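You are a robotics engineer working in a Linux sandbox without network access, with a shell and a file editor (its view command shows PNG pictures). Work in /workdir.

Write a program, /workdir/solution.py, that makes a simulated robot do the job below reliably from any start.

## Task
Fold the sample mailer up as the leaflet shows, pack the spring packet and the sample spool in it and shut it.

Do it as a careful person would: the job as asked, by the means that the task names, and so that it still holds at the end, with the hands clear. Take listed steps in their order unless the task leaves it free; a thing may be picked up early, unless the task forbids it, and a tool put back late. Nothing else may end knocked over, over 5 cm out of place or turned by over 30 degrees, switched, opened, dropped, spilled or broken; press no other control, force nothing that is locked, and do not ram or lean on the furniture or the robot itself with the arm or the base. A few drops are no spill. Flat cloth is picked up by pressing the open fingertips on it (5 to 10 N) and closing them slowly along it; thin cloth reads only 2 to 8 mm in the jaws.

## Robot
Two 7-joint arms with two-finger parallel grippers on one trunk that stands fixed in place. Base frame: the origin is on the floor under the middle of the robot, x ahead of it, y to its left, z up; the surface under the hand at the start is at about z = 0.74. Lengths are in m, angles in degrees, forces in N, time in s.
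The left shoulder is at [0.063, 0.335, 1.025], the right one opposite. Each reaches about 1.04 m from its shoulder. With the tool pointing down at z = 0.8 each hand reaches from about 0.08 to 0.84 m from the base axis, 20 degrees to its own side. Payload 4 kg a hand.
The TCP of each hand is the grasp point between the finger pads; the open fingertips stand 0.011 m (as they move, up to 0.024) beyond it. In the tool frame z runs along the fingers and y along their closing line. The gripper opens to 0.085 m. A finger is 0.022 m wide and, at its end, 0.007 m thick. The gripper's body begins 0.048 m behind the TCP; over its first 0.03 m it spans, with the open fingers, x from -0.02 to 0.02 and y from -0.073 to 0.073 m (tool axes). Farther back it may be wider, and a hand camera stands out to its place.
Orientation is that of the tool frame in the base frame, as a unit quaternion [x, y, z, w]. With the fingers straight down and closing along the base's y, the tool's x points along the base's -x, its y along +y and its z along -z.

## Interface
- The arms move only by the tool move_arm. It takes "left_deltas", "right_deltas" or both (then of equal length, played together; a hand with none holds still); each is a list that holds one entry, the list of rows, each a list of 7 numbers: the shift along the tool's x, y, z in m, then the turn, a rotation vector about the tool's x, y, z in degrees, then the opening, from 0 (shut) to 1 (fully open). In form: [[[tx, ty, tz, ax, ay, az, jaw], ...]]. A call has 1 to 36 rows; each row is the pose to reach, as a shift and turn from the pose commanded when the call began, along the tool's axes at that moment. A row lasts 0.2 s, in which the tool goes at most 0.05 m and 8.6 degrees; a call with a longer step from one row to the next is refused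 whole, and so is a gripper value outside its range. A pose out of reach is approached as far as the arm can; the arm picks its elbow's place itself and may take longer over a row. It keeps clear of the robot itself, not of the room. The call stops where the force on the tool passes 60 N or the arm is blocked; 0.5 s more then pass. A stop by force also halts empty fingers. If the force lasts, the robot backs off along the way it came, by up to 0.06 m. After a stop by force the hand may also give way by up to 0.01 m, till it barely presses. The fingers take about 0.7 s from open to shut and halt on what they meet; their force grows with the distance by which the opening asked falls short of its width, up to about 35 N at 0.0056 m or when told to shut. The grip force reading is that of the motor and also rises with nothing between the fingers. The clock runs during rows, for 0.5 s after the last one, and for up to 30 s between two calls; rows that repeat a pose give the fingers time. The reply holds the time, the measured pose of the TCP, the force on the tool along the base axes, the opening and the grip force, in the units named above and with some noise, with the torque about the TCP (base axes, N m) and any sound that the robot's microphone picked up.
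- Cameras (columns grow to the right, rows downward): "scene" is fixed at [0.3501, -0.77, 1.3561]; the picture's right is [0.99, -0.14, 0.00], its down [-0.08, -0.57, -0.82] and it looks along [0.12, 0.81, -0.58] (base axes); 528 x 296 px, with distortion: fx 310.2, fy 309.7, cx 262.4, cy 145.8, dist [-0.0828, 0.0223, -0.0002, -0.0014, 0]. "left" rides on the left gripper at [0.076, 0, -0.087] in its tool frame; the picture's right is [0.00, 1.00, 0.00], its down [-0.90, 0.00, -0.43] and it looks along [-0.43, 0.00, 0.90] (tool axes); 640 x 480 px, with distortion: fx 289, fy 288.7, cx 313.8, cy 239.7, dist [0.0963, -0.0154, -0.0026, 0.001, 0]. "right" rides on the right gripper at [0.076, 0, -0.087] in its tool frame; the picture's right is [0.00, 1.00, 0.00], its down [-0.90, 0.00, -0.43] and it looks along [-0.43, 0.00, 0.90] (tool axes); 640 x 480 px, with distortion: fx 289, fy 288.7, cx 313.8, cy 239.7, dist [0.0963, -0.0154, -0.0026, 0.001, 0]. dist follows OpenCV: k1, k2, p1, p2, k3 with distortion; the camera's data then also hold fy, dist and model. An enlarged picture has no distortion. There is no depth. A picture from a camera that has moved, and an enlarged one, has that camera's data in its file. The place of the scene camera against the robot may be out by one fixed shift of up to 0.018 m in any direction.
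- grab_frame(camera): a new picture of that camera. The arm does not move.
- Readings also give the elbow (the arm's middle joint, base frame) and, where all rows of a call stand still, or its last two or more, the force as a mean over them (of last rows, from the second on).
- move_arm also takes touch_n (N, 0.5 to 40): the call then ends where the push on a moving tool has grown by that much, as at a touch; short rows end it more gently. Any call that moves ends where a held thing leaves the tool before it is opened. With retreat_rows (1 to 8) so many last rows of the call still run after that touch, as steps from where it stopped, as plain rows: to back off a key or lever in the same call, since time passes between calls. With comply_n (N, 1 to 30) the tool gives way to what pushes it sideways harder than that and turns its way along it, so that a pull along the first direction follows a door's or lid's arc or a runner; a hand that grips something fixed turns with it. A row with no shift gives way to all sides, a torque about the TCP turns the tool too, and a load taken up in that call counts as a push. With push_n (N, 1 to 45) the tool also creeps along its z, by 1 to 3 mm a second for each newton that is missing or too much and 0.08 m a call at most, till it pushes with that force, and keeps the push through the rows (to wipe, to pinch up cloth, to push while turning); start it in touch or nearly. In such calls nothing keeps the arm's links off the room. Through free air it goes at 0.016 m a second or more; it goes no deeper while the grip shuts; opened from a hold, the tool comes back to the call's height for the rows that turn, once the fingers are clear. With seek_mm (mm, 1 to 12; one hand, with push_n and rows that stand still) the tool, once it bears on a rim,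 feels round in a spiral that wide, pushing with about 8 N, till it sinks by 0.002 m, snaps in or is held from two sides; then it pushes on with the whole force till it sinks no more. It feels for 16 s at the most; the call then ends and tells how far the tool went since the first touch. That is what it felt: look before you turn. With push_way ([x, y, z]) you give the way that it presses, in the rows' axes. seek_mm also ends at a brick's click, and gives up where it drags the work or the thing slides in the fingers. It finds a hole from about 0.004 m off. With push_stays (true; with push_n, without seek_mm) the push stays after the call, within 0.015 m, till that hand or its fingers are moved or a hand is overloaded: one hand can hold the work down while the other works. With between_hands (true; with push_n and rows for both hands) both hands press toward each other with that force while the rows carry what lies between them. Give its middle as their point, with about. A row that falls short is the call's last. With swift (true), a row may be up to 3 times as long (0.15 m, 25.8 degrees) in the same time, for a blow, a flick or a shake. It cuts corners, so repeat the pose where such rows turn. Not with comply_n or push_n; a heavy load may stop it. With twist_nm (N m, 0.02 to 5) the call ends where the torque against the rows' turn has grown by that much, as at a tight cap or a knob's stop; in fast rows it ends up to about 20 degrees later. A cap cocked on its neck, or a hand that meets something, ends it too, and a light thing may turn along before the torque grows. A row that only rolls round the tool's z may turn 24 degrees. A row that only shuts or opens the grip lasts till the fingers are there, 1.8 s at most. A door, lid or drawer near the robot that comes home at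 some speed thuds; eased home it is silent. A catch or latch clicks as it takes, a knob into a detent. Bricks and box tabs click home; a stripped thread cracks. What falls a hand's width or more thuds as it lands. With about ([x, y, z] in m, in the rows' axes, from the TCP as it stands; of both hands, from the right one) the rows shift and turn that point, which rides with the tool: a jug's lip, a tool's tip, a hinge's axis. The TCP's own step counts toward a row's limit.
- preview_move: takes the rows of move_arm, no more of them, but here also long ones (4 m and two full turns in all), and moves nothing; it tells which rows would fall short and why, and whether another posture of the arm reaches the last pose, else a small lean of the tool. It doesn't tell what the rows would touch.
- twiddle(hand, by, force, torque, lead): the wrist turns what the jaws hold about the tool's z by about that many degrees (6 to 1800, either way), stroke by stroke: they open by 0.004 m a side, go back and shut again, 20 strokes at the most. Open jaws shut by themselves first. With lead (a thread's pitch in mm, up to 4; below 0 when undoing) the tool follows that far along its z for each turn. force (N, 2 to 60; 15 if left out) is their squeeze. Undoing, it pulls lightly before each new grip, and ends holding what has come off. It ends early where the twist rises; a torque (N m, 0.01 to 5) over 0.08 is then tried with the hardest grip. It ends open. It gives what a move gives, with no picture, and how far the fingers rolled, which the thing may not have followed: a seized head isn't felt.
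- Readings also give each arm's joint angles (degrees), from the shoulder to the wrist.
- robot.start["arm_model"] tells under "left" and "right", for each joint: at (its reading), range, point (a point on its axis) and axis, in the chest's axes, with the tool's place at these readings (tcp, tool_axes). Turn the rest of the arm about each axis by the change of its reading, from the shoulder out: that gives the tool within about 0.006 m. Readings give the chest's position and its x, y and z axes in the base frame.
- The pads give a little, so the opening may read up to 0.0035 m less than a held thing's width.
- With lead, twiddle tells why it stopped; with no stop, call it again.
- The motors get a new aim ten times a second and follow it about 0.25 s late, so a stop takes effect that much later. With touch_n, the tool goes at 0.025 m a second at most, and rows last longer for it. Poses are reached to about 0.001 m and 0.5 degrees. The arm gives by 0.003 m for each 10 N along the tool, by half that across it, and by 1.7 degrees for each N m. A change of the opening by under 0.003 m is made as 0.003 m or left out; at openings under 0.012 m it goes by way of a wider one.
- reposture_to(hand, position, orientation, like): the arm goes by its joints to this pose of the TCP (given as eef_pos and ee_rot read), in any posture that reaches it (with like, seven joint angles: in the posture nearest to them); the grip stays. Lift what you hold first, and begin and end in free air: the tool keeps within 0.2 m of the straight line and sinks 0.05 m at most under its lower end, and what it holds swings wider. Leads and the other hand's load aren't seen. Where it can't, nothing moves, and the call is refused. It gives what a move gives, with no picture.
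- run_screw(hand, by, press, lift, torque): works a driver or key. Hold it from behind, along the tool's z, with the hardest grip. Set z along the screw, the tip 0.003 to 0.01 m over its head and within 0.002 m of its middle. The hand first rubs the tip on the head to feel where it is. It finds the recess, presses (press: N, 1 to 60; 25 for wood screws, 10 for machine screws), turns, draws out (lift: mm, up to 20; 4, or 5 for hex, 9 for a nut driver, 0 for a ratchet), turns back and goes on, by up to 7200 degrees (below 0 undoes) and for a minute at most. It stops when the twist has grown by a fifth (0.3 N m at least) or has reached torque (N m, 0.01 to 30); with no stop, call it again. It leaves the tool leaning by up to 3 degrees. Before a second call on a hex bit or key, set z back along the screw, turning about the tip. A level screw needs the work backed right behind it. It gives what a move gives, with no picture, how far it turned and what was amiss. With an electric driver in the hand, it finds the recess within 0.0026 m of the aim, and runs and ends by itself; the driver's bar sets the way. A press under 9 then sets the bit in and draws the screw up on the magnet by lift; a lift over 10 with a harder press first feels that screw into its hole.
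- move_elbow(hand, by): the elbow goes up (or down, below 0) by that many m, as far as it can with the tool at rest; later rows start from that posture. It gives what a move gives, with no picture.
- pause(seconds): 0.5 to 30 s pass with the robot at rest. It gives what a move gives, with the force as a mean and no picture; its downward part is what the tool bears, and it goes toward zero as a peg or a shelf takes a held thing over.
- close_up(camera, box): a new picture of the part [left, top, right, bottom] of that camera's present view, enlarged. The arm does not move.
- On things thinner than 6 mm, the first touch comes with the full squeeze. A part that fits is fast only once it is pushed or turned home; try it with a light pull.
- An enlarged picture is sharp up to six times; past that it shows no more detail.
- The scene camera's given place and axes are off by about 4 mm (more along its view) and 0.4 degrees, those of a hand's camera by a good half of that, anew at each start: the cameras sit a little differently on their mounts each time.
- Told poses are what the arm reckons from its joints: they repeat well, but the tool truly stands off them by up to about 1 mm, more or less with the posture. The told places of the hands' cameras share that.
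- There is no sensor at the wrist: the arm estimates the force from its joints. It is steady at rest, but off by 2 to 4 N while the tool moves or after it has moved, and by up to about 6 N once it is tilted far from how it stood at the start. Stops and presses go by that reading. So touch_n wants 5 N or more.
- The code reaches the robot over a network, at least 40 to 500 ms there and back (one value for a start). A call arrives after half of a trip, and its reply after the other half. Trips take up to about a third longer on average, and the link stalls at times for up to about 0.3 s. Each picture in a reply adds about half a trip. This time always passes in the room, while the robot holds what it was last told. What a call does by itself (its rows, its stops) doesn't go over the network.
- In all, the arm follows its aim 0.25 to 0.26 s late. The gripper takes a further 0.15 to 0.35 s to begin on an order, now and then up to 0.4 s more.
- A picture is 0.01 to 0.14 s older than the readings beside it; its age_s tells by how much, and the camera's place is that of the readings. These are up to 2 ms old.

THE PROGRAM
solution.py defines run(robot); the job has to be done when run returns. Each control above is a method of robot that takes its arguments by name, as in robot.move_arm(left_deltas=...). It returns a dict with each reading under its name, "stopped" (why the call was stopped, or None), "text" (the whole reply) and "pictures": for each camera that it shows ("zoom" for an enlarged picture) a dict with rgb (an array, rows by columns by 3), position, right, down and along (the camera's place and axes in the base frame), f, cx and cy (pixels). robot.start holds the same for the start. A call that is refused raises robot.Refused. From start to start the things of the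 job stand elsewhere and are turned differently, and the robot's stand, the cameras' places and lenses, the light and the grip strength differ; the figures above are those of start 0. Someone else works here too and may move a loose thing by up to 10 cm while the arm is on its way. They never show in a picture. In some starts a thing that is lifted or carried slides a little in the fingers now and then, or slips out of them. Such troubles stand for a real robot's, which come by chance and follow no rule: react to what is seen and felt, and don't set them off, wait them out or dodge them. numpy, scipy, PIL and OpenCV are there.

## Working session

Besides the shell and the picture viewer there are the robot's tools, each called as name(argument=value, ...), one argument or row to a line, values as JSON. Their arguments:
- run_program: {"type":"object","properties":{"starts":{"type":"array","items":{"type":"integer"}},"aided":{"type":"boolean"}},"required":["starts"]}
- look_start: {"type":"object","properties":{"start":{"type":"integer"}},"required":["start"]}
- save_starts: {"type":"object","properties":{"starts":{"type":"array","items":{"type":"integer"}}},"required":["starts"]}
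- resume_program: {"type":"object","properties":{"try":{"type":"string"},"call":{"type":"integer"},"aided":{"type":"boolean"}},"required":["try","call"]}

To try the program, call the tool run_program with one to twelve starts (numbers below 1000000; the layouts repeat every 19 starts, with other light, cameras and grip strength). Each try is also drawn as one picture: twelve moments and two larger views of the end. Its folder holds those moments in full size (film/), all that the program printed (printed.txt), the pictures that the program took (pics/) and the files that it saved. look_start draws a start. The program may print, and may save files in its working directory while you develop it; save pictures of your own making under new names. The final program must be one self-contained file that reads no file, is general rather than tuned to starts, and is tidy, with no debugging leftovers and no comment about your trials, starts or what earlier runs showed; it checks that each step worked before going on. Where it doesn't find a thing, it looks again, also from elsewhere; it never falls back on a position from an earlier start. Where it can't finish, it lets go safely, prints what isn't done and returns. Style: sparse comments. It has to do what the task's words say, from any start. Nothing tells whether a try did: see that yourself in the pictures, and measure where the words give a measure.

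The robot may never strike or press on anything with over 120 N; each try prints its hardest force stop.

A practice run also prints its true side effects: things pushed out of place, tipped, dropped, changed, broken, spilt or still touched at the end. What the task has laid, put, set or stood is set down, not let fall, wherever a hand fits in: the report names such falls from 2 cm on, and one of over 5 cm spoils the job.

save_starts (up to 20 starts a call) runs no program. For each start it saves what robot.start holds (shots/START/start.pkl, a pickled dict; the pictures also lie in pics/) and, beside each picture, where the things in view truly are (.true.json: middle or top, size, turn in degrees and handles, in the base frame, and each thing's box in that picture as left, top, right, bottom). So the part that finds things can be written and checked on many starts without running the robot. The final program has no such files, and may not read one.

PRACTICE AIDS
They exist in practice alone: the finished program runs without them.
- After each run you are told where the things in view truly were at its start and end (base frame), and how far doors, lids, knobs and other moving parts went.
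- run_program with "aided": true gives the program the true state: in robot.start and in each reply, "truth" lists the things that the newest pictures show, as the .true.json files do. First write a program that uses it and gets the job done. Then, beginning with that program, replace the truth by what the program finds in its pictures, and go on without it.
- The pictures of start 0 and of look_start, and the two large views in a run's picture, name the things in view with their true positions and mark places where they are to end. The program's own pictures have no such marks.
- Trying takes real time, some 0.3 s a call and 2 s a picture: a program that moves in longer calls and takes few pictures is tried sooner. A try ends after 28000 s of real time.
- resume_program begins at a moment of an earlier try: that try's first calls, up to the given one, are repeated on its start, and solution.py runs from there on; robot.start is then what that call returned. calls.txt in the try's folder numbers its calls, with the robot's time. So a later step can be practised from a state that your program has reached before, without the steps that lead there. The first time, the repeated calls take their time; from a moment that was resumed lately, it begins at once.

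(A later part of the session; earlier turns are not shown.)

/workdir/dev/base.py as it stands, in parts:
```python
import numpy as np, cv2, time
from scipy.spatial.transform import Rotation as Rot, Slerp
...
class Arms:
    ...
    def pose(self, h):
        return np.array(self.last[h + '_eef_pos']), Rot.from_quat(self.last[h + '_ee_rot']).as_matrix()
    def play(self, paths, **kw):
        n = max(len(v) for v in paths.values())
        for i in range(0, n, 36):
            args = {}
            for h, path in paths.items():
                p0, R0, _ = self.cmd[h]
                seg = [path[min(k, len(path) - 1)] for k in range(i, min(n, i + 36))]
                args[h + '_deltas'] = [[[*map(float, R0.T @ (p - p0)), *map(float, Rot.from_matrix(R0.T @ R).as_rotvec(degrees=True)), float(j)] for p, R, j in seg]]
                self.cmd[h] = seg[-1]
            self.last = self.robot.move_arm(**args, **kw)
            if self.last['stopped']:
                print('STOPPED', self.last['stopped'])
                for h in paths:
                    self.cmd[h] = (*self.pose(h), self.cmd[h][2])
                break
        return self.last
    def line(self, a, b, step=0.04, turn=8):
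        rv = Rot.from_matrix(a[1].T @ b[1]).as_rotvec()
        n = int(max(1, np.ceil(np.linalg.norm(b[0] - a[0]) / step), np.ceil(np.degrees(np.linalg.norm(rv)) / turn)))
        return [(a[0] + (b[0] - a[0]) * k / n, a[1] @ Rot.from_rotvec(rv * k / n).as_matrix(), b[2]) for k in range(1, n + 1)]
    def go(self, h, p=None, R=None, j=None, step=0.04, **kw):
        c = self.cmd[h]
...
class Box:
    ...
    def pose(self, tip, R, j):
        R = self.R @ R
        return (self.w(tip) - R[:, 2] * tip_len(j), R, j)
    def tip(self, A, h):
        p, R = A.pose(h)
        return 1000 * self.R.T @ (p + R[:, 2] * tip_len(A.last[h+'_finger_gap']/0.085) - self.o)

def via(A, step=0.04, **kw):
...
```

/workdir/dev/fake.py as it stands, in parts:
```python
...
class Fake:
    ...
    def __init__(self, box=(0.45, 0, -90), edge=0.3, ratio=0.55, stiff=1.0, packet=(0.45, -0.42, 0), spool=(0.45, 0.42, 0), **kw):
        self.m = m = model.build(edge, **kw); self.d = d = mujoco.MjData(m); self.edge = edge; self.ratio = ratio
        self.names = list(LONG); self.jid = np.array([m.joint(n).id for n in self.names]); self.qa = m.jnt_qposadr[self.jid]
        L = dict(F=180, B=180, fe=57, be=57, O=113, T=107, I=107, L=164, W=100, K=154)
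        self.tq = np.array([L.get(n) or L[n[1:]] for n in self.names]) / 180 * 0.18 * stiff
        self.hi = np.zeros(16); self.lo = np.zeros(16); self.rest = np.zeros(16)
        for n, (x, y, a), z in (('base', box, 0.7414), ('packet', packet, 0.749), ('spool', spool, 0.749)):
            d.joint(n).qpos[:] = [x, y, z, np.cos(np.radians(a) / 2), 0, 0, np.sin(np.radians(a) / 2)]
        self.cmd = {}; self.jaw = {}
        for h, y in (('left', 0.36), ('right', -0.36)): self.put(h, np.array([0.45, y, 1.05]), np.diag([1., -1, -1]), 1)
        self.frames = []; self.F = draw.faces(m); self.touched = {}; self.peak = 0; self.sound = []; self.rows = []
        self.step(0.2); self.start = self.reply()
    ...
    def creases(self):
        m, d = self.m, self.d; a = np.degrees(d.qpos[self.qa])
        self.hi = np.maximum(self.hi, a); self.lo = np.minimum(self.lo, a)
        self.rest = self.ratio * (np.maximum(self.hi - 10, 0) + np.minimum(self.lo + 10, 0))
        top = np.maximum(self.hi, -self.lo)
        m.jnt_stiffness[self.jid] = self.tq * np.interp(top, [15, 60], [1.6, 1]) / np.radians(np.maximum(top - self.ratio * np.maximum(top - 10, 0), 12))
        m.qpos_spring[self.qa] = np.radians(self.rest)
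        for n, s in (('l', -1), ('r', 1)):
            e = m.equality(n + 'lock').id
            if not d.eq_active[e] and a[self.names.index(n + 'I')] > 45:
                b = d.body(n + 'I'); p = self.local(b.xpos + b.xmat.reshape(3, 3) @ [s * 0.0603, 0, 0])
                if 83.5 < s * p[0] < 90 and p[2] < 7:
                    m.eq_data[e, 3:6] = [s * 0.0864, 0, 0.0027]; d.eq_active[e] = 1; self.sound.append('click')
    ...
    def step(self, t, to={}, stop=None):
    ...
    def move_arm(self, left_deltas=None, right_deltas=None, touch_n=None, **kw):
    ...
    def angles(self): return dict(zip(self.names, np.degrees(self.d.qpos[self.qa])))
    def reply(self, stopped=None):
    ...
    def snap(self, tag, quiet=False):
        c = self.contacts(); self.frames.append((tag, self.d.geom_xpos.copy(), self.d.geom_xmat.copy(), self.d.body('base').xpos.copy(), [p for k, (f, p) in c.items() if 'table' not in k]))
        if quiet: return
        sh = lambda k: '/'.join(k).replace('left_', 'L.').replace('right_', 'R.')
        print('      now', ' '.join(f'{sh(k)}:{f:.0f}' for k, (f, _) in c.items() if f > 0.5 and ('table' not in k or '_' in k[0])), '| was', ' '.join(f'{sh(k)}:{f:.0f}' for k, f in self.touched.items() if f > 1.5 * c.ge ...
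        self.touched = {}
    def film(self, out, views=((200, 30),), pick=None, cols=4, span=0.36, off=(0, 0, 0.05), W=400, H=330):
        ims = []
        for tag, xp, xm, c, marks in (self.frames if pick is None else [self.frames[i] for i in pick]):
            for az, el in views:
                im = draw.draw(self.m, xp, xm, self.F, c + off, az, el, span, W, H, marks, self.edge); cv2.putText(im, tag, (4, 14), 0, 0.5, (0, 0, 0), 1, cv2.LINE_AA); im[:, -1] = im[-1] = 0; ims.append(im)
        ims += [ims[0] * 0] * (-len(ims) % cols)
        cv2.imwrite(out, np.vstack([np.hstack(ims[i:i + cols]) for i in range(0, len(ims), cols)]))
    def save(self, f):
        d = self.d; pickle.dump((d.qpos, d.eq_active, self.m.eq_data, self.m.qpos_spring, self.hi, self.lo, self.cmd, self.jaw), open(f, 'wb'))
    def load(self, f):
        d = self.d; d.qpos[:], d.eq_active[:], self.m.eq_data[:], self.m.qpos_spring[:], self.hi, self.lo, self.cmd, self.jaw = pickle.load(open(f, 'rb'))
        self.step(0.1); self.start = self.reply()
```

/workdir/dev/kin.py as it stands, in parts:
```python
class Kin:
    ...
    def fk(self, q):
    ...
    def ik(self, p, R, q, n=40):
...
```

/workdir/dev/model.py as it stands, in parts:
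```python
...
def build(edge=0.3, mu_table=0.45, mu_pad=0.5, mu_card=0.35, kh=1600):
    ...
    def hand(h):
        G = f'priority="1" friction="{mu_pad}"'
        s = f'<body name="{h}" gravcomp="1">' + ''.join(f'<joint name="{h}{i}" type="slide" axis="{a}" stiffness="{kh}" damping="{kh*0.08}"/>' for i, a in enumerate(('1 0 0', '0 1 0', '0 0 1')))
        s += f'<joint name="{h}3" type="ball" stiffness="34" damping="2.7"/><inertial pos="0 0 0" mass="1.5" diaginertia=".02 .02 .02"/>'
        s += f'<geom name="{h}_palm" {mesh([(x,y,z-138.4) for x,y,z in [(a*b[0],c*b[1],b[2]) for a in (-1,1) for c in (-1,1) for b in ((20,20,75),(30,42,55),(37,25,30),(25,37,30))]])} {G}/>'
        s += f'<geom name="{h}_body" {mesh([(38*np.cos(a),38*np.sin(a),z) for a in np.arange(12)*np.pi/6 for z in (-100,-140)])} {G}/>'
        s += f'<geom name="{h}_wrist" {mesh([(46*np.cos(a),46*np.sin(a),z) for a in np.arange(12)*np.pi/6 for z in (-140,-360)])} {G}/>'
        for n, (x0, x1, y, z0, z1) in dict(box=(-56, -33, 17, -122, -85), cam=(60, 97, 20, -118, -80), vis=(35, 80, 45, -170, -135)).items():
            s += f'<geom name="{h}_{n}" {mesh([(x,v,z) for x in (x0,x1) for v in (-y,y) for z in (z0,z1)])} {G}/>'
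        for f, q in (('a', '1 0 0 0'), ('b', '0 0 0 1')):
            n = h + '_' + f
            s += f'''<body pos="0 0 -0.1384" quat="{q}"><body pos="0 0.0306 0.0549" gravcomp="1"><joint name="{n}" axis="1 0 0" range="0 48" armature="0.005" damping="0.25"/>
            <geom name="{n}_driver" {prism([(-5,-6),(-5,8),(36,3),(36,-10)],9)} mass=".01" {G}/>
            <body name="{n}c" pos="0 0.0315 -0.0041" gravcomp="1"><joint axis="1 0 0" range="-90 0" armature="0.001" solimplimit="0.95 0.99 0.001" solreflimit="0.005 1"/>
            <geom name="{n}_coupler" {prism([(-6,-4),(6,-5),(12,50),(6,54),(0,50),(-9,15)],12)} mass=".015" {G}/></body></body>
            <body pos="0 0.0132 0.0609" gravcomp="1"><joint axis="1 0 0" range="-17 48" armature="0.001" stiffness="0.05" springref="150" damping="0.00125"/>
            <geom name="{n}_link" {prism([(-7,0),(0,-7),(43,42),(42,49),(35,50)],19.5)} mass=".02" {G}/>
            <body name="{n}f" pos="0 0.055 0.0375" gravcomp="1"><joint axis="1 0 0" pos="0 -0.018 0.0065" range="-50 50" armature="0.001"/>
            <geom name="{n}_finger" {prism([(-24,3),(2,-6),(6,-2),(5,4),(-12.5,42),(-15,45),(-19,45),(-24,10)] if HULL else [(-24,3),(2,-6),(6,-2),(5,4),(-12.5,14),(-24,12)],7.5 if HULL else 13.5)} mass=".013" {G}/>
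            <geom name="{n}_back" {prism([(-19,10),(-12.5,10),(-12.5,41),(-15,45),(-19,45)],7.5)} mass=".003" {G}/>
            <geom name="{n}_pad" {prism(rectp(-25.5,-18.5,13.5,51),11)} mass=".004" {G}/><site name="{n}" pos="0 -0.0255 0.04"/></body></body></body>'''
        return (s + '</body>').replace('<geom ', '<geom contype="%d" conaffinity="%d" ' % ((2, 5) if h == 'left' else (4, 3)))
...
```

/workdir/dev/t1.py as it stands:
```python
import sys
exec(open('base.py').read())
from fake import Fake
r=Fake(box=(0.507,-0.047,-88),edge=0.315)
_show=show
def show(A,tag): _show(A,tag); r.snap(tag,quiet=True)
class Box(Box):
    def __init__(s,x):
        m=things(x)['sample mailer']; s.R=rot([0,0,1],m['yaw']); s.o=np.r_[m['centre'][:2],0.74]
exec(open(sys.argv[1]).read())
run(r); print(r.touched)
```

```bash
cd /workdir/dev && sed -i 's/range="-90 0" armature="0.001"/range="-0.2 0" armature="0.001"/' model.py && python3 - <<'EOF'
s=open('base.py').read()
a=s.index("    def play(self, paths"); b=s.index("    def line(self")
s=s[:a]+'''    def play(self, paths, **kw):
        n = max(len(v) for v in paths.values()); i = 0
        while i < n:
            args = {}
            for h, path in paths.items():
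                p0, R0, _ = self.cmd[h]
                seg = [path[min(k, len(path) - 1)] for k in range(i, min(n, i + 36))]
                args[h + '_deltas'] = [[[*map(float, R0.T @ (p - p0)), *map(float, Rot.from_matrix(R0.T @ R).as_rotvec(degrees=True)), float(j)] for p, R, j in seg]]
                self.cmd[h] = seg[-1]
            self.last = self.robot.move_arm(**args, **kw)
            why = self.last['stopped']
            if why:
                print('STOPPED', why)
                for h in paths:
                    self.cmd[h] = (*self.pose(h), self.cmd[h][2])
                if 'left the tool' in why:
                    i += max(0, int(re.search(r'row (\\d+)', why).group(1)) - 2); continue
                break
            i += 36
        return self.last
'''+s[b:]
s=s.replace("import numpy as np, cv2, time","import numpy as np, cv2, time, re")
open('base.py','w').write(s)
EOF
cat > e6.py <<'EOF'
def run(robot):
    A = Arms(robot)
    B = Box(robot.start)
    RL = hand(90,0,1,30); RR=hand(90)
    X=35
    via(A, left=[B.pose([-185,70,60],hand(90),.6),B.pose([30,0,40],RL,.6),B.pose([30,0,8],RL,.6),B.pose([26,-10,-22],RL,.6)], right=[B.pose([185,70,60],RR,0),B.pose([185,-140,60],RR,0),B.pose([X,-140,40],RR,0),B.pose([X,-136,-1.5],RR,0)]); show(A,'ready')
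    def P(a,d): 
        a=np.radians(a); return B.pose([X,-56.5-11-(63-d)*np.cos(a),-1.1+(63-d)*np.sin(a)+0.15*max(d,0)],RR,0)
    via(A, right=[P(0,17)], step=0.004); show(A,'push'); print(B.tip(A,'right'))
    for a in (8,16,22,28,36,45,60):
        via(A, right=[P(a,17)], step=0.004); show(A,f'arc {a}'); print(B.tip(A,'right'))
    via(A, right=[P(60,-20)], step=0.01); show(A,'off')
    RL = hand(180,-1,0,20); RR=hand(0)
    via(A, left=[B.pose([30,0,50],hand(90,0,1,30),0.6),B.pose([60,5,50],RL,0.6),B.pose([60,5,8],RL,0.6),B.pose([60,0,-14],RL,0.6)], right=[B.pose([250,-140,60],hand(90),0),B.pose([250,0,40],RR,0),B.pose([242,0,-1.5],RR,0)]); show(A,'ready')
    def P(a,d): 
        a=np.radians(a); return B.pose([160+11+(64-d)*np.cos(a),0,-1.1+(64-d)*np.sin(a)],RR,0)
    via(A, right=[P(0,12)], step=0.004); show(A,'push'); print(B.tip(A,'right'))
    for a in (8,16,24,32,45,60,75):
        via(A, right=[P(a,12)], step=0.004); show(A,f'arc {a}'); print(B.tip(A,'right'))
    via(A, right=[P(75,-20)], step=0.01); show(A,'off')
EOF
python3 t1.py e6.py | grep -v '^\[' | cut -c1-140; cat base.py e6.py > ../solution.py
```

```text
ready t=4.8  ([0.5069, -0.047, 0.7414], -88.0, 0) FL [12.7, -4.4, 47.9] FR [-0.2, -0.0, 1.9]
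push t=6.6 F=1.2 ([0.5069, -0.0469, 0.7415], -88.0, 0) FL [11.5, -3.9, 47.9] FR [-26.5, -0.9, -0.5]
arc 8 t=7.6 F=7.3 ([0.5071, -0.0469, 0.7414], -88.0, 0) FL [11.2, -3.6, 47.8] FR [-26.4, -0.9, -0.0]
arc 16 t=8.6 F=13.8 ([0.5072, -0.0468, 0.7414], -88.0, 0) FL [10.8, -3.4, 47.8] FR [-26.4, -0.9, 1.3]
arc 22 t=9.6 F=19.9 ([0.5074, -0.0468, 0.7414], -87.9, 0) FL [10.5, -3.1, 47.4] FR [-25.7, -0.9, 4.0]
arc 28 t=10.6 F=26.0 ([0.5075, -0.0467, 0.7415], -87.9, 0) FL [10.1, -3.0, 48.7] FR [-24.8, -1.0, 6.8]
arc 36 t=11.6 F=34.4 ([0.5077, -0.0467, 0.7415], -87.9, 0) FL [9.9, -2.7, 46.7] FR [-23.1, -0.7, 10.5]
arc 45 t=12.6 F=55.3 ([0.5077, -0.0467, 0.7415], -87.9, 0) FL [9.4, -2.6, 47.9] FR [-6.0, -0.2, 3.0]
arc 60 t=14.0 F=66.9 ([0.5077, -0.0466, 0.7415], -87.9, 0) FL [8.6, -2.3, 47.9] FR [-3.8, -0.3, 1.4]
off t=15.4 F=30.7 ([0.5075, -0.0466, 0.7415], -87.9, 0) FL [7.7, -2.2, 48.5] FR [0.0, 0.0, 0.0]
ready t=20.0 F=30.7 ([0.5073, -0.0466, 0.7415], -87.9, 0) FL [5.8, -0.1, 32.6] FR [0.0, -0.3, 1.9]
push t=21.6 F=30.7 ([0.5067, -0.0452, 0.7415], -87.9, 0) FL [4.4, 1.5, 32.3] FR [0.1, -12.5, 2.2]
arc 8 t=22.6 F=30.7 rO=1.1 rT=2.0 rI=1.8 ([0.5065, -0.0447, 0.7414], -87.8, 0) FL [3.8, 2.4, 32.5] FR [0.1, -14.8, 0.5]
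arc 16 t=23.6 F=30.7 rT=6.5 rI=6.4 ([0.5064, -0.0444, 0.7414], -87.8, 0) FL [3.4, 2.6, 32.5] FR [0.1, -15.2, 1.7]
arc 24 t=24.6 F=30.7 rT=10.1 rI=10.0 ([0.5063, -0.0439, 0.7415], -87.8, 0) FL [3.0, 2.8, 32.4] FR [0.1, -14.5, 2.4]
arc 32 t=25.6 F=30.7 rT=13.5 rI=14.2 ([0.5062, -0.0436, 0.7414], -87.8, 0) FL [2.7, 3.0, 32.6] FR [0.2, -15.9, 4.9]
arc 45 t=26.8 F=30.8 rT=11.5 rI=37.2 ([0.5061, -0.0434, 0.7414], -87.8, 0) FL [2.4, 3.0, 32.1] FR [0.1, -5.0, 2.0]
arc 60 t=28.2 F=30.7 rO=1.1 rT=10.1 rI=51.9 ([0.5061, -0.0433, 0.7415], -87.8, 0) FL [2.1, 2.7, 32.5] FR [0.1, -3.0, 1.5]
arc 75 t=29.6 F=30.7 rO=2.7 rT=9.5 rI=64.3 ([0.5061, -0.0433, 0.7415], -87.8, 0) FL [1.9, 2.5, 32.5] FR [0.1, -2.1, 1.0]
off t=31.0 F=30.7 rT=2.2 rI=29.6 ([0.506, -0.0434, 0.7414], -87.8, 0) FL [1.7, 2.2, 32.3] FR [0.0, 0.0, 0.0]
{('base', 'left_a_pad'): np.float64(22.9562386816961), ('base', 'left_b_pad'): np.float64(26.315039351530196), ('right_a_pad', 'table'): np.
```

resume_program(
  try="006_start1",
  call=5,
  aided=true,
)

```text
start 1: the program ran to its end; ended at 57 s after 21 calls; force stops 0; side effects: sm box is still touched; picture: runs/018_start1/film.png
truly, at the start (base frame, m): sample mailer middle [0.507, -0.047, 0.741], turned -88.0 degrees; spring packet middle [0.376, -0.285, 0.749], turned 62.0 degrees; sample mailer inside top [0.511, -0.047, 0.743], turned -88.0 degrees; sample spool middle [0.579, 0.328, 0.749], turned -118.0 degrees; sample mailer right outer wall middle [0.511, -0.172, 0.741], turned to -0.0 degrees (shut 90.0, open 0.0); sample mailer right wall top middle [0.512, -0.207, 0.741], turned to 0.0 degrees (shut 90.0, open 0.0); sample mailer right inner wall middle [0.513, -0.241, 0.741], turned to 0.0 degrees (shut 90.0,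 open 0.0); sample mailer left inner wall middle [0.502, 0.147, 0.741], turned to 0.0 degrees (shut 90.0, open 0.0); sample mailer right front ear middle [0.424, -0.164, 0.741], turned to -0.0 degrees (shut 90.0, open 0.0); sample mailer right back ear middle [0.597, -0.159, 0.741], turned to 0.0 degrees (shut 90.0, open 0.0); sample mailer left wall top middle [0.503, 0.113, 0.741], turned to 0.0 degrees (shut 90.0, open 0.0); sample mailer left outer wall middle [0.504, 0.078, 0.741], turned to -0.0 degrees (shut 90.0, open 0.0); sample mailer front wall middle [0.42, -0.049, 0.741], turned to 0.0 degrees (shut 90.0, open 0.0); sample mailer back wall middle [0.595, -0.044, 0.741], turned to -0.0 degrees (shut 90.0, open 0.0); sample mailer left front ear middle [0.417, 0.065, 0.741], turned to -0.0 degrees (shut 90.0, open 0.0); sample mailer left back ear middle [0.591, 0.071, 0.741], turned to 0.0 degrees (shut 90.0, open 0.0)
truly, at the end (base frame, m): sample mailer middle [0.508, -0.046, 0.741], turned -88.0 degrees; spring packet middle [0.376, -0.285, 0.749], turned 62.0 degrees; sample mailer inside top [0.512, -0.046, 0.743], turned -88.0 degrees; sample spool middle [0.579, 0.328, 0.749], turned -118.0 degrees; sample mailer right outer wall middle [0.512, -0.171, 0.742], turned to 0.4 degrees (shut 90.0, open 0.0); sample mailer right inner wall middle [0.514, -0.236, 0.758], turned to 30.1 degrees (shut 90.0, open 0.0); sample mailer back wall middle [0.596, -0.043, 0.742], turned to 0.0 degrees (shut 90.0, open 0.0); sample mailer front wall middle [0.422, -0.05, 0.753], turned to 22.1 degrees (shut 90.0, open 0.0); sample mailer right back ear middle [0.598, -0.158, 0.742], turned to 0.1 degrees (shut 90.0, open 0.0); sample mailer right wall top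 middle [0.513, -0.206, 0.742], turned to -0.2 degrees (shut 90.0, open 0.0); sample mailer right front ear middle [0.427, -0.164, 0.753], turned to 0.0 degrees (shut 90.0, open 0.0); sample mailer right lid wing middle [0.686, -0.145, 0.742], turned to 0.0 degrees (shut 90.0, open 0.0); sample mailer left outer wall middle [0.503, 0.078, 0.742], turned to 0.2 degrees (shut 90.0, open 0.0); sample mailer lid middle [0.682, -0.04, 0.742], turned to -0.0 degrees (shut 90.0, open 0.0); sample mailer left back ear middle [0.59, 0.072, 0.742], turned to 0.0 degrees (shut 90.0, open 0.0); sample mailer left front ear middle [0.419, 0.065, 0.753], turned to 0.0 degrees (shut 90.0, open 0.0)
truly, parts that move: sample mailer right outer wall turns from 90 (shut) to 0 (open) degrees: -0 at the start, -0.1 to 7 on the way, 0.4 at the end; sample mailer right wall top turns from 90 (shut) to 0 (open) degrees: 0 at the start, -0.2 to 11.7 on the way, -0.2 at the end; sample mailer right inner wall turns from 90 (shut) to 0 (open) degrees: 0 at the start, 0 to 62.2 on the way, 30.1 at the end; sample mailer left inner wall turns from 90 (shut) to 0 (open) degrees: 0 at the start, 0 to 0 on the way, 0 at the end; sample mailer right front ear turns from 90 (shut) to 0 (open) degrees: -0 at the start, -0 to -0 on the way, 0 at the end; sample mailer right back ear turns from 90 (shut) to 0 (open) degrees: 0 at the start, 0 to 0.1 on the way, 0.1 at the end; sample mailer left wall top turns from 90 (shut) to 0 (open) degrees: 0 at the start, 0 to 0 on the way, 0 at the end; sample mailer left outer wall turns from 90 (shut) to 0 (open) degrees: -0 at the start, -0 to 0.3 on the way, 0.2 at the end
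5.5, 2.8, 39.1] FR [-22.1, -0.2, 7.5]
[  34.6969 -129.5785   -0.704 ]
arc 8 t=25.6 F=3.9 ([0.51, -0.047, 0.741], -88.0, 0) FL [7.3, 2.1, 38.0] FR [-19.4, -2.0, 1.7]
[  35.8205 -126.9085    3.8964]
arc 16 t=26.9 F=9.4 ([0.51, -0.047, 0.741], -88.0, 0) FL [7.3, 2.2, 38.0] FR [-18.9, -1.5, 0.7]
[  35.7916 -126.1065    9.7968]
arc 22 t=28.2 F=14.1 ([0.51, -0.047, 0.741], -88.0, 0) FL [7.5, 2.0, 37.8] FR [-20.2, -1.4, 2.0]
[  35.8227 -125.0069   14.8968]
arc 28 t=29.6 F=18.9 ([0.51, -0.047, 0.741], -88.0, 0) FL [7.4, 2.0, 37.7] FR [-21.9, -1.1, 5.7]
[  35.9646 -123.5587   20.0984]
arc 36 t=30.8 F=25.6 ([0.51, -0.047, 0.741], -88.0, 0) FL [7.5, 2.1, 37.6] FR [-21.7, -1.6, 7.9]
[  36.0897 -120.9621   26.898 ]
arc 45 t=32.1 F=33.2 ([0.51, -0.047, 0.741], -88.0, 0) FL [7.6, 2.1, 37.4] FR [-22.5, -2.9, 14.3]
[  35.8522 -116.9526   34.1984]
arc 60 t=33.8 F=50.4 ([0.51, -0.047, 0.741], -88.0, 0) FL [7.8, 2.0, 37.2] FR [-25.4, -6.6, 24.7]
[  35.3964 -104.5932   48.0914]
off t=35.6 F=22.1 ([0.51, -0.047, 0.741], -88.0, 0) FL [6.9, 2.4, 38.3] FR [-0.8, -2.6, 0.3]
STOPPED stopped in row 3 (left hand): the held thing left the tool; the commanded pose is now the measured one
ready t=42.1 F=22.1 ([0.507, -0.047, 0.741], -88.0, 0) FL [-3.5, 6.0, 29.6] FR [-1.0, -2.3, 6.2]
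push t=44.0 F=22.1 ([0.507, -0.047, 0.741], -88.0, 0) FL [-3.4, 6.2, 29.5] FR [0.0, -19.8, 5.7]
[235.8005   0.2604  -0.4133]
arc 8 t=45.3 F=22.1 rT=2.6 rI=3.0 ([0.507, -0.047, 0.741], -88.0, 0) FL [-3.7, 6.6, 29.7] FR [2.7, -19.1, 1.2]
[235.4344   0.2364   5.7873]
arc 16 t=46.6 F=22.1 rT=5.7 rI=6.6 ([0.507, -0.047, 0.741], -88.0, 0) FL [-3.6, 6.5, 29.4] FR [-0.4, -18.6, 3.8]
[234.1293   0.0739  13.1873]
arc 24 t=47.9 F=22.1 rT=8.7 rI=10.7 ([0.507, -0.047, 0.741], -88.0, 0) FL [-3.7, 6.5, 29.6] FR [-1.1, -19.4, 8.4]
[232.1015   0.2319  20.9887]
arc 32 t=49.3 F=22.1 rT=11.7 rI=15.3 ([0.507, -0.047, 0.741], -88.0, 0) FL [-3.6, 6.5, 29.5] FR [-0.7, -19.3, 8.6]
[228.9286   0.121   28.6873]
arc 45 t=50.8 F=22.1 rT=4.1 rI=38.1 ([0.507, -0.047, 0.741], -88.0, 0) FL [-3.6, 6.4, 29.4] FR [-2.3, -20.0, 16.6]
[220.1894   0.167   40.8852]
arc 60 t=52.6 F=22.1 rI=60.9 ([0.508, -0.046, 0.741], -88.0, 0) FL [-3.4, 6.6, 29.3] FR [-2.6, -11.7, 18.9]
[204.355    0.616   51.6834]
arc 75 t=54.2 F=22.1 rO=7.0 rT=11.6 rI=62.2 ([0.508, -0.046, 0.741], -88.0, 0) FL [-3.6, 6.5, 29.5] FR [-1.0, -1.8, 2.9]
[184.4189  -0.3245  49.3833]
off t=56.7 F=22.1 rI=30.1 ([0.508, -0.046, 0.741], -88.0, 0) FL [-3.7, 6.5, 29.5] FR [0.2, -0.3, 3.7]
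```

```bash
cd /workdir/dev
sed -i 's/self.tq \* np.interp(top, \[15, 60\], \[1.6, 1\])/self.tq * np.interp(top, [12, 180], [1, 1.2])/; s/180 \* 0.18 \* stiff/180 * 0.2 * stiff/' fake.py
cat > p_arms.py <<'EOF'
import re

import cv2
import numpy as np
from scipy.optimize import least_squares
from scipy.spatial.transform import Rotation as Rot

# Table frame: mm, x to the robot's right, y ahead, z up from the table top.
TABLE_AXES = np.array([[0., 1, 0], [-1, 0, 0], [0, 0, 1]])
TABLE_ORIGIN = np.array([0, 0, 0.74])
RIGHT, LEFT = 1, -1
NAME = {RIGHT: 'right', LEFT: 'left'}
FAST, MID, SLOW = 40, 14, 5


class Failed(Exception):
    pass


def turn(vector):
    return Rot.from_rotvec(vector, degrees=True).as_matrix()


def sin(a):
    return np.sin(np.radians(a))


def cos(a):
    return np.cos(np.radians(a))


def wrap(a, period=360):
    return (a + period / 2) % period - period / 2


def tip_length(gap):
    return np.sqrt(57.5 ** 2 - (gap / 2 - 5.7) ** 2) - 34


def way(x, y, z, az=90, lean=(0, 0), gap=0, speed=FAST):
    """A waypoint: fingertip place, heading of the camera side, lean of the wrist, opening, mm a row."""
    return np.array([x, y, z, az, *lean, gap, speed], float)


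def tool_pose(w):
    axes = turn([-w[5], w[4], 0]) @ turn([0, 0, w[3]]) @ np.diag([1., -1, -1])
    return TABLE_ORIGIN + TABLE_AXES @ (w[:3] - axes[:, 2] * tip_length(w[6])) / 1000, TABLE_AXES @ axes


def rows_between(a, b):
    (p, r), (q, s) = tool_pose(a), tool_pose(a + (b - a) / 50)
    length = max(50000 * np.linalg.norm(q - p), np.linalg.norm(b[:3] - a[:3]))
    angle = 50 * np.degrees(Rot.from_matrix(r.T @ s).magnitude())
    n = int(np.ceil(max(1, length / b[7], angle / 7.5, abs(b[6] - a[6]) / 20)))
    return [a + (b - a) * k / n for k in range(1, n + 1)]


class Arms:
    def __init__(self, robot):
        self.robot = robot
        self.reply = robot.start
        self.aim, self.at = {}, {}
        for hand in NAME:
            self.sync(hand, 90, self.gap(hand))

    def pose(self, hand):
        name = NAME[hand]
        return np.array(self.reply[name + '_eef_pos']), Rot.from_quat(self.reply[name + '_ee_rot']).as_matrix()

    def gap(self, hand):
        return float(np.clip(1000 * self.reply[NAME[hand] + '_finger_gap'], 0, 85))

    def force(self, hand):
        return TABLE_AXES.T @ self.reply[NAME[hand] + '_wrist_force']

    def tip(self, hand, gap=None):
        p, axes = self.pose(hand)
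        return TABLE_AXES.T @ (1000 * (p - TABLE_ORIGIN) + axes[:, 2] * tip_length(self.gap(hand) if gap is None else gap))

    def sync(self, hand, az, gap):
        self.aim[hand] = self.pose(hand)
        axes = TABLE_AXES.T @ self.aim[hand][1]
        back = -axes[:, 2]
        flat = np.hypot(*back[:2]) + 1e-9
        lean = back[:2] / flat * np.degrees(np.arctan2(flat, back[2]))
        side = turn([lean[1], -lean[0], 0]) @ axes[:, 0]
        az += wrap(np.degrees(np.arctan2(side[1], side[0])) - az)
        self.at[hand] = way(*self.tip(hand, gap), az, lean, gap)

    def move(self, paths, **options):
        """Plays waypoint lists {hand: [...]} together; returns why it stopped early, or None."""
        rows = {hand: [r for a, b in zip([self.at[hand]] + path, path) for r in rows_between(a, b)]
                for hand, path in paths.items()}
        total, done = max(map(len, rows.values())), 0
        while done < total:
            count = min(36, total - done)
            part = {hand: [r[min(done + k, len(r) - 1)] for k in range(count)] for hand, r in rows.items()}
            deltas = {NAME[hand] + '_deltas': [[self.delta(hand, w) for w in r]] for hand, r in part.items()}
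            self.reply = self.robot.move_arm(**deltas, **options)
            for hand, r in part.items():
                self.at[hand], self.aim[hand] = r[-1], tool_pose(r[-1])
            why = self.reply['stopped']
            if why:
                row = re.search(r'row (\d+)', why)
                count = min(count, int(row.group(1))) if row else count
                for hand, r in part.items():
                    self.sync(hand, r[count - 1][3], r[count - 1][6])
                if 'left the tool' not in why:
                    return why
                for hand, r in part.items():
                    rows[hand] = rows_between(self.at[hand], np.r_[r[count - 1][:7], FAST]) + rows[hand][done + count:]
                total, done = max(map(len, rows.values())), -count
            done += count
        return None
EOF
cat > p_fold.py <<'EOF'


class Folder:
    """Folding moves, written in the mailer's frame for the right hand and mirrored for the left."""

    def __init__(self, arms):
        self.arms = arms
        self.place = np.zeros(3)
        self.side = RIGHT

    def to_table(self, w):
        w = w.copy()
        if self.side == LEFT:
            w[[0, 3, 4]] = -w[0], 180 - w[3], -w[4]
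        spin = turn([0, 0, self.place[2]])[:2, :2]
        w[:2], w[3], w[4:6] = self.place[:2] + spin @ w[:2], w[3] + self.place[2], spin @ w[4:6]
        return w

    def go(self, work=(), hold=(), **options):
        paths = {hand: [self.to_table(w) for w in path] for hand, path in ((self.side, work), (-self.side, hold)) if path}
        return self.arms.move(paths, **options)

    def note(self, tag):
        pass

    @staticmethod
    def press(x, y, az, lean, gap, depth, top=90, drag=(0, 0)):
        low = 3 + 11 * sin(np.hypot(*lean))
        return [way(x, y, top, az, lean, gap), way(x, y, low + 6, az, lean, gap),
                way(x + drag[0], y + drag[1], low - depth, az, lean, gap, 8)]

    @staticmethod
    def edge_lift(hinge, out, length, az, depth=19):
        def arc(angle, inset, speed=SLOW):
            reach = length - inset
            return way(*(np.array(hinge) + np.array(out) * (11 + reach * cos(angle))),
                       reach * sin(angle) + 0.1 * max(inset, 0) - 0.4, az, speed=speed)
        above = arc(0, -8, FAST) + [0, 0, 14, 0, 0, 0, 0, 0]
        return ([above + [0, 0, 80, 0, 0, 0, 0, 0], above, arc(0, -8, 8)],
                [arc(0, depth), arc(25, depth), arc(45, depth - 6), arc(62, 7), arc(45, -12, MID), arc(3, -12, MID)])

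    def front_wall(self):
        self.side = RIGHT
        ready, lift = self.edge_lift((35, -56.5), (0, -1), 63, 90)
        self.go(ready, self.press(28, 22, 90, (0, 35), 50, 28, drag=(-3, -9)))
        self.go(lift)
        self.note('lifted')
        self.go([way(35, -132, 5, 90, (0, -20)), way(35, -110, 18, 90, (0, -20), speed=8), way(35, -72, 34, 90, (0, -20), speed=MID),
                 way(35, -45, 40, 90, (0, -20), speed=MID), way(35, -27, 32, 90, (0, -20), speed=SLOW)])
        self.note('over')
        self.go([way(35, -70, 50, 90, (0, -20), speed=MID), way(35, -110, 70, 90, (0, -10)), way(170, -110, 110, 90)])
        self.note('front')

    def back_wall(self):
        self.side = RIGHT
        ready, lift = self.edge_lift((20, 229.2), (0, 1), 57, 90, 15)
        self.go([way(200, 300, 110, 90)] + ready, [way(28, 22, 40, 90, (0, 35), 50, MID)] + self.press(10, 0, 90, (0, 0), 50, 22, 40, (-2, -3)))
        self.go(lift)
        self.note('tuck')

        def arc(angle, radius, drop, lean=0):
            return way(20, 56.5 + 11 + radius * cos(angle) - drop * sin(lean), radius * sin(angle) - drop, 90, (0, lean), speed=MID)
        self.go([way(20, 296, 4, 90, (0, 15)), arc(7, 219, 23, 15)] + [arc(a, 220, 23, 15) for a in range(15, 70, 10)])
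        self.note('raised')
EOF
cat > sim.py <<'EOF'
import sys, pickle, time, mujoco
from fake import Fake
exec(open('p_arms.py').read()); exec(open('p_fold.py').read())
np.set_printoptions(precision=1, suppress=True, linewidth=200)
def unit(v): v=np.asarray(v,float); return v/np.linalg.norm(v)
exec(open('kin.py').read())
ST = pickle.load(open('../shots/1/start.pkl','rb'))
KIN = {h: Kin(ST['arm_model'][h], np.array(ST['chest position'])) for h in ('left','right')}
def segdist(a,b,c,d):
    u=np.linspace(0,1,12)[:,None]; return np.linalg.norm((a+(b-a)*u)[:,None]-(c+(d-c)*u)[None],axis=2).min()
class Sim(Folder):
    quiet = False
    def __init__(self, load=None, err=(0,0,0), **kw):
        self.r = r = Fake(**{'box':(0.46,0,-90),**kw}); self.err = np.array(err,float)
        if load: r.load(f'/tmp/{load}.pkl')
        super().__init__(Arms(r)); self.look(); self.k = 0; self.gapmin = 999
        self.q = {h: np.array(ST[h+'_joint angles'])*[1,1,1,1,1,1,0] for h in KIN}
        if load: self.arms.at, self.arms.aim, self.q = pickle.load(open(f'/tmp/{load}.arm','rb'))
        G = {h:[g for g in range(r.m.ngeom) if r.m.geom(g).name.startswith(h)] for h in KIN}; step = r.step
        def st(*a):
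            step(*a)
            if not self.quiet:
                x=r.d.geom_xpos; rb=r.m.geom_rbound
                for i in G['left']:
                    for j in G['right']:
                        if np.linalg.norm(x[i]-x[j])-rb[i]-rb[j] < min(0.05,self.gapmin/1000): self.gapmin=min(self.gapmin,1000*mujoco.mj_geomDistance(r.m,r.d,i,j,0.2,None))
        r.step = st
    def keep(self, f):
        self.r.save(f'/tmp/{f}.pkl'); pickle.dump((self.arms.at,self.arms.aim,self.q),open(f'/tmp/{f}.arm','wb'))
    def true_place(self):
        b = self.r.d.body('base'); return np.array([-b.xpos[1]*1000, b.xpos[0]*1000, wrap(np.degrees(np.arctan2(b.xmat[3], b.xmat[0]))+90)])
    def look(self, *a, **k): self.place = self.true_place() + self.err
    def note(self, tag):
        r = self.r
        if self.quiet: r.snap(tag, True); return
        bad = {}; arm = 999
        for _, to in r.rows[self.k:]:
            for h,(p,R,j) in to.items():
                self.q[h], e = KIN[h].ik(p,R,self.q[h]); mg = np.minimum(self.q[h]-KIN[h].lim[:,0],KIN[h].lim[:,1]-self.q[h])
                if e>0.5 or mg.min()<6: bad[h]=(round(e),self.q[h].round().astype(int).tolist())
            P=[KIN[h].fk(self.q[h])[3] for h in KIN]; arm=min(arm,1000*segdist(P[0][3],P[0][5],P[1][3],P[1][5])-95)
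        self.k = len(r.rows)
        print(f'{tag} t={r.d.time:.0f}', ' '.join(f'{k}={v:.0f}' for k,v in r.angles().items() if abs(v)>1), 'off',self.true_place()-self.place+self.err, 'tilt %.0f'%np.degrees(np.arccos(min(1,r.d.body('base').xmat[8]))), f'peak {r.peak:.0f} hands {self.gapmin:.0f} arms {arm:.0f}', 'LOCK'*int(r.d.eq_active[-2:].sum()), bad or '')
        r.peak=0; self.gapmin=999; r.snap(tag)
EOF
cat > t2.py <<'EOF'
exec(open('sim.py').read())
S=Sim(); S.front_wall(); S.back_wall(); S.r.film('/tmp/f.png',views=((265,12),),span=0.55,off=(0.07,0,0.1),cols=3,W=480,H=360)
EOF
time python3 t2.py
```

```text
Traceback (most recent call last):
  File "/workdir/dev/t2.py", line 2, in <module>
    S=Sim(); S.front_wall(); S.back_wall(); S.r.film('/tmp/f.png',views=((265,12),),span=0.55,off=(0.07,0,0.1),cols=3,W=480,H=360)
             ~~~~~~~~~~~~^^
  File "<string>", line 45, in front_wall
  File "<string>", line 21, in go
  File "<string>", line 98, in move
AttributeError: 'Arms' object has no attribute 'delta'

real	0m1.314s
user	0m0.805s
sys	0m0.261s
```

View /tmp/f.png

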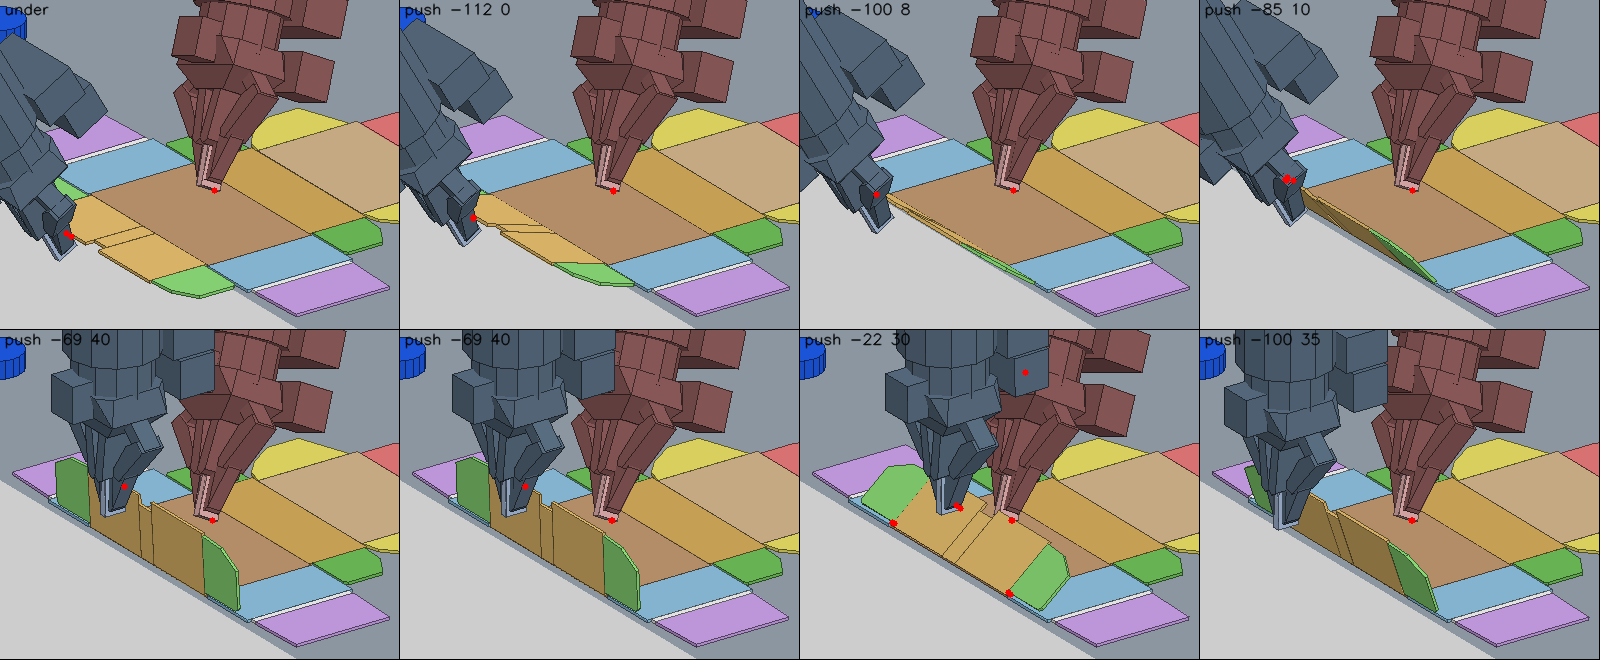

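```bash
cd /workdir/dev && python3 - <<'EOF'
s=open('p_arms.py').read()
if 'def delta' not in s:
    s=s.replace('''    def move(self, paths''','''    def delta(self, hand, w):
        (p, r), (q, s) = self.aim[hand], tool_pose(w)
        return [*map(float, r.T @ (q - p)), *map(float, Rot.from_matrix(r.T @ s).as_rotvec(degrees=True)),
                float(np.clip(w[6] / 85, 0, 1))]

    def move(self, paths''')
open('p_arms.py','w').write(s)
EOF
time python3 t2.py; python3 - <<'EOF'
import pickle
for i in (1,2,5,17):
    s=pickle.load(open(f'/workdir/shots/{i}/start.pkl','rb')); print(s['left_joint angles'],s['right_joint angles'],s['chest position'])
EOF
```

```text
lifted t=10 F=26 off [-0.3  0.3  0.1] tilt 0 peak 49 hands 0 arms 111  
      now base/L.a_pad:23 base/L.b_pad:25 | was R.b_pad/table:1 F/R.a_pad:20 F/R.b_pad:16
over t=14 F=138 off [-0.3  0.1  0.1] tilt 0 peak 47 hands 25 arms 137  
      now base/lfe:4 base/rfe:4 base/L.a_pad:22 base/L.b_pad:24 F/R.a_pad:2 F/R.b_pad:3 lO/lfe:2 rO/rfe:2 | was 
front t=16 F=70 off [-0.4  0.   0.1] tilt 0 peak 46 hands 0 arms 144  
      now base/L.a_pad:22 base/L.b_pad:24 | was F/R.a_pad:1 F/R.b_pad:3
tuck t=26 F=70 K=25 off [-1.  -4.7 -0.1] tilt 0 peak 39 hands 0 arms 33  {'right': (168, [17, 79, 127, 2, -128, 87, -34])}
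      now base/L.a_pad:18 base/L.b_pad:18 | was R.b_pad/table:1 K/R.a_pad:10 K/R.b_pad:11
raised t=31 F=70 B=37 L=27 K=36 off [-1.1 -4.6 -0.1] tilt 0 peak 39 hands 69 arms 84  {'right': (27, [26, 72, 118, 2, -126, 117, -31])}
      now base/L.a_pad:18 base/L.b_pad:18 K/R.a_pad:1 K/R.b_pad:1 | was 
[-10.3, 24.7, -35.2, 87.2, 14.6, 72.7, 153.2] [-11.2, 31.8, -48.2, 81.0, 23.5, 77.7, 142.1] [0.0, -0.0001, 1.0248]
[8.9, 23.3, -32.8, 80.5, 12.6, 79.9, 138.2] [47.2, 28.1, 85.4, 101.5, -28.7, 77.7, -135.8] [0.0001, -0.0001, 1.0248]
[136.2, -44.6, 79.9, 87.1, 44.4, 99.1, 128.7] [8.7, 35.2, -30.5, 72.9, 17.5, 76.3, 141.4] [-0.0002, 0.0, 1.0247]
[-30.5, 37.1, -56.9, 81.7, 31.1, 77.8, 152.4] [-34.6, 5.6, 7.8, 97.3, -0.7, 77.1, -137.5] [-0.0002, -0.0, 1.0249]
real	0m3.899s
user	0m3.821s
sys	0m0.114s
```

```bash
cd /workdir/dev && sed -i 's/1000\*mujoco.mj_geomDistance(r.m,r.d,i,j,0.2,None))/1000*mujoco.mj_geomDistance(r.m,r.d,i,j,0.2,None) or 999)/' sim.py && python3 - <<'EOF'
s=open('p_fold.py').read()
s=s[:s.index("        self.go([way(35, -70, 50, 90, (0, -20)")]+'''        self.go([way(35, -70, 50, 90, (0, -20), speed=MID), way(35, -110, 70, 90, (0, -15))])
        self.note('front')

    def back_wall(self):
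        self.side = RIGHT

        def on_front(s, gap, up=0, speed=FAST):
            return way(30, -56.5 - s * sin(18), 1.4 + s * cos(18) + up, 0, (0, -18), gap, speed)
        self.go([way(35, -110, 90, 90, (0, -15)), on_front(90, 60), on_front(35, 60), on_front(35, 0), on_front(35, 0)])
        self.go(hold=[way(28, 22, 40, 90, (0, 35), 50, MID), way(-150, 100, 70, 45, (-20, 20), 50), way(-190, 180, 70, 0, (-76, 0))])
        self.go([on_front(35, 0, 170, 25)], [way(-190, 180, 18, 0, (-76, 0))])
        self.go(hold=[way(-70, 180, 18, 0, (-76, 0), speed=25)])
        self.note('under')
        self.go([on_front(35, 0, 0, 25), on_front(35, 40), on_front(85, 40), way(0, 0, 90, 0, (10, -10), 0)]
                + self.press(-10, -10, 0, (25, -15), 0, 16))
        self.note('held')
        self.side = LEFT

        def behind(angle, s=125):
            return way(66, 56.5 + s * cos(angle) + 12 * sin(angle), s * sin(angle) - 12 * cos(angle), 180, (76, 0), speed=MID)
        self.go([behind(a) for a in (25, 40, 55, 70, 55, 40, 32)])
        self.note('raised')
        self.go(hold=[way(-10, -10, 30, 180, (-25, -15), 0, MID), way(-150, 0, 40, 180, (-15, 0), 80)] + self.press(-190, 0, 180, (-15, 0), 80, 20, 30))
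        self.go([behind(a) for a in (50, 70, 90, 110, 125, 135, 143)])
        self.note('over')
        self.go([behind(a) for a in (120, 100, 80, 55)] + [behind(55) + [100, 0, 0, 0, 0, 0, 0, 20]])
        self.note('back')

    def ear(self, end):
        def at(x, y, gap, speed=FAST):
            return way(x, end * y, 32, 180, (76, 0), gap, speed)
        self.go([at(170, 120, 44), at(116, 120, 44), at(116, 62, 44, 10)])
        self.note('ear a')
        self.go([at(58, 58, 44, 10)])
        self.note('ear b')
        self.go([at(58, 56, 7), at(58, 56, 7), at(58, 56, 7)])
        self.note('ear c')
        self.go([at(58, 56, 44), at(120, 58, 44, MID), at(170, 58, 44)])
        self.note('ear')
'''
open('p_fold.py','w').write(s)
EOF
cat > t2.py <<'EOF'
exec(open('sim.py').read())
S=Sim(); S.front_wall(); S.back_wall(); S.ear(1); S.ear(-1); S.r.film('/tmp/f.png',views=((130,22),),pick=[3,4,5,6,8,9,10,15],span=0.5,off=(0.05,0.02,0.08),cols=4,W=380,H=300)
EOF
python3 t2.py
```

```text
lifted t=10 F=26 off [-0.3  0.3  0.1] tilt 0 peak 49 hands 48 arms 111  
      now base/L.a_pad:23 base/L.b_pad:25 | was R.b_pad/table:1 F/R.a_pad:20 F/R.b_pad:16
over t=14 F=138 off [-0.3  0.1  0.1] tilt 0 peak 47 hands 25 arms 137  
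      now base/lfe:4 base/rfe:4 base/L.a_pad:22 base/L.b_pad:24 F/R.a_pad:2 F/R.b_pad:3 lO/lfe:2 rO/rfe:2 | was 
front t=16 F=70 off [-0.3  0.1  0.1] tilt 0 peak 64 hands 32 arms 144  
      now base/L.a_pad:22 base/L.b_pad:23 | was F/R.a_pad:1 F/R.b_pad:3
under t=29 F=53 B=-1 off [12.3  2.1 -3.4] tilt 21 peak 47 hands 48 arms 146  
      now F/R.a_pad:36 F/R.b_pad:36 | was base/L.a_pad:23 base/L.b_pad:24 lW/L.a_link:8 lW/L.a_pad:4 lW/L.b_pad:4
held t=34 F=61 B=23 L=4 lW=24 off [11.5 13.5 -8. ] tilt 0 peak 34 hands 999 arms 486  
      now base/R.a_pad:11 base/R.b_pad:22 lW/L.a_finger:2 | was F/R.a_pad:39 F/R.b_pad:37 lW/L.a_link:6 lW/L.b_finger:2 lW/L.b_pad:5 lW/L.b_link:4 lW/L.a_pad:2 F/R.a_coupler:2
raised t=39 F=61 B=47 L=2 lW=25 off [11.6 13.4 -8. ] tilt 0 peak 35 hands 999 arms 464  
      now base/R.a_pad:10 base/R.b_pad:20 lW/L.a_finger:1 | was F/R.a_coupler:2 lW/L.a_finger:3 lW/L.b_pad:1
over t=47 F=70 B=88 rO=3 rT=3 rI=2 L=6 lW=30 off [ 20.9 -49.1  10. ] tilt 7 peak 85 hands 999 arms 502  
      now rO/rfe:3 lW/L.b_pad:6 rI/R.a_pad:30 | was base/R.a_pad:3 base/R.b_pad:6 F/R.a_coupler:1 lW/L.a_finger:2 rI/R.a_pad:84 lW/L.b_pad:12 rW/R.box:2
back t=51 F=70 B=41 lW=22 off [ 20.7 -59.7  13.3] tilt 0 peak 62 hands 999 arms 574  
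      now R.b_pad/table:16 rI/R.a_pad:45 | was lW/L.b_pad:2 L/L.b_pad:6
ear a t=53 F=70 B=40 lW=22 off [ 20.6 -59.4  13.2] tilt 0 peak 53 hands 999 arms 641  
      now rI/R.a_pad:31 | was rI/R.a_pad:53
ear b t=55 F=70 B=48 lbe=1 lW=22 off [ 20.7 -60.2  13.5] tilt 0 peak 34 hands 999 arms 585  
      now lbe/L.a_finger:1 rI/R.a_pad:34 | was lbe/L.a_finger:3
ear c t=57 F=70 B=42 lW=23 off [ 20.6 -60.1  13.4] tilt 0 peak 41 hands 999 arms 586  
      now rI/R.a_pad:32 | was 
ear t=59 F=70 B=40 lW=22 off [ 20.4 -60.5  13.6] tilt 0 peak 50 hands 999 arms 585  
      now rI/R.a_pad:33 | was 
ear a t=60 F=70 B=40 lW=22 off [ 20.2 -60.2  13.5] tilt 0 peak 68 hands 999 arms 691  
      now rI/R.a_pad:33 | was R.b_pad/table:19
ear b t=63 F=70 B=61 lO=-3 rO=1 rT=1 rI=2 lW=22 off [ 23.  -73.8  17.6] tilt 4 peak 57 hands 999 arms 584  
      now B/L.b_pad:3 lO/L.a_link:1 rI/R.a_pad:32 | was rI/R.a_pad:57 lbe/L.b_pad:16
ear c t=65 F=70 B=91 lbe=-15 rO=1 rT=1 rI=1 lW=22 off [ 23.  -73.7  17.5] tilt 4 peak 38 hands 999 arms 586  
      now B/L.a_pad:3 B/L.b_pad:18 lbe/L.a_pad:15 rI/R.a_pad:33 | was lbe/L.a_link:2
ear t=66 F=70 B=47 lbe=-2 lW=22 off [ 23.4 -78.8  19.1] tilt 1 peak 68 hands 999 arms 584  
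      now lbe/L.b_pad:1 rI/R.a_pad:33 | was B/L.b_pad:5 lbe/L.a_link:2 lO/L.a_link:2 rI/R.a_pad:68 lbe/L.b_link:2
```

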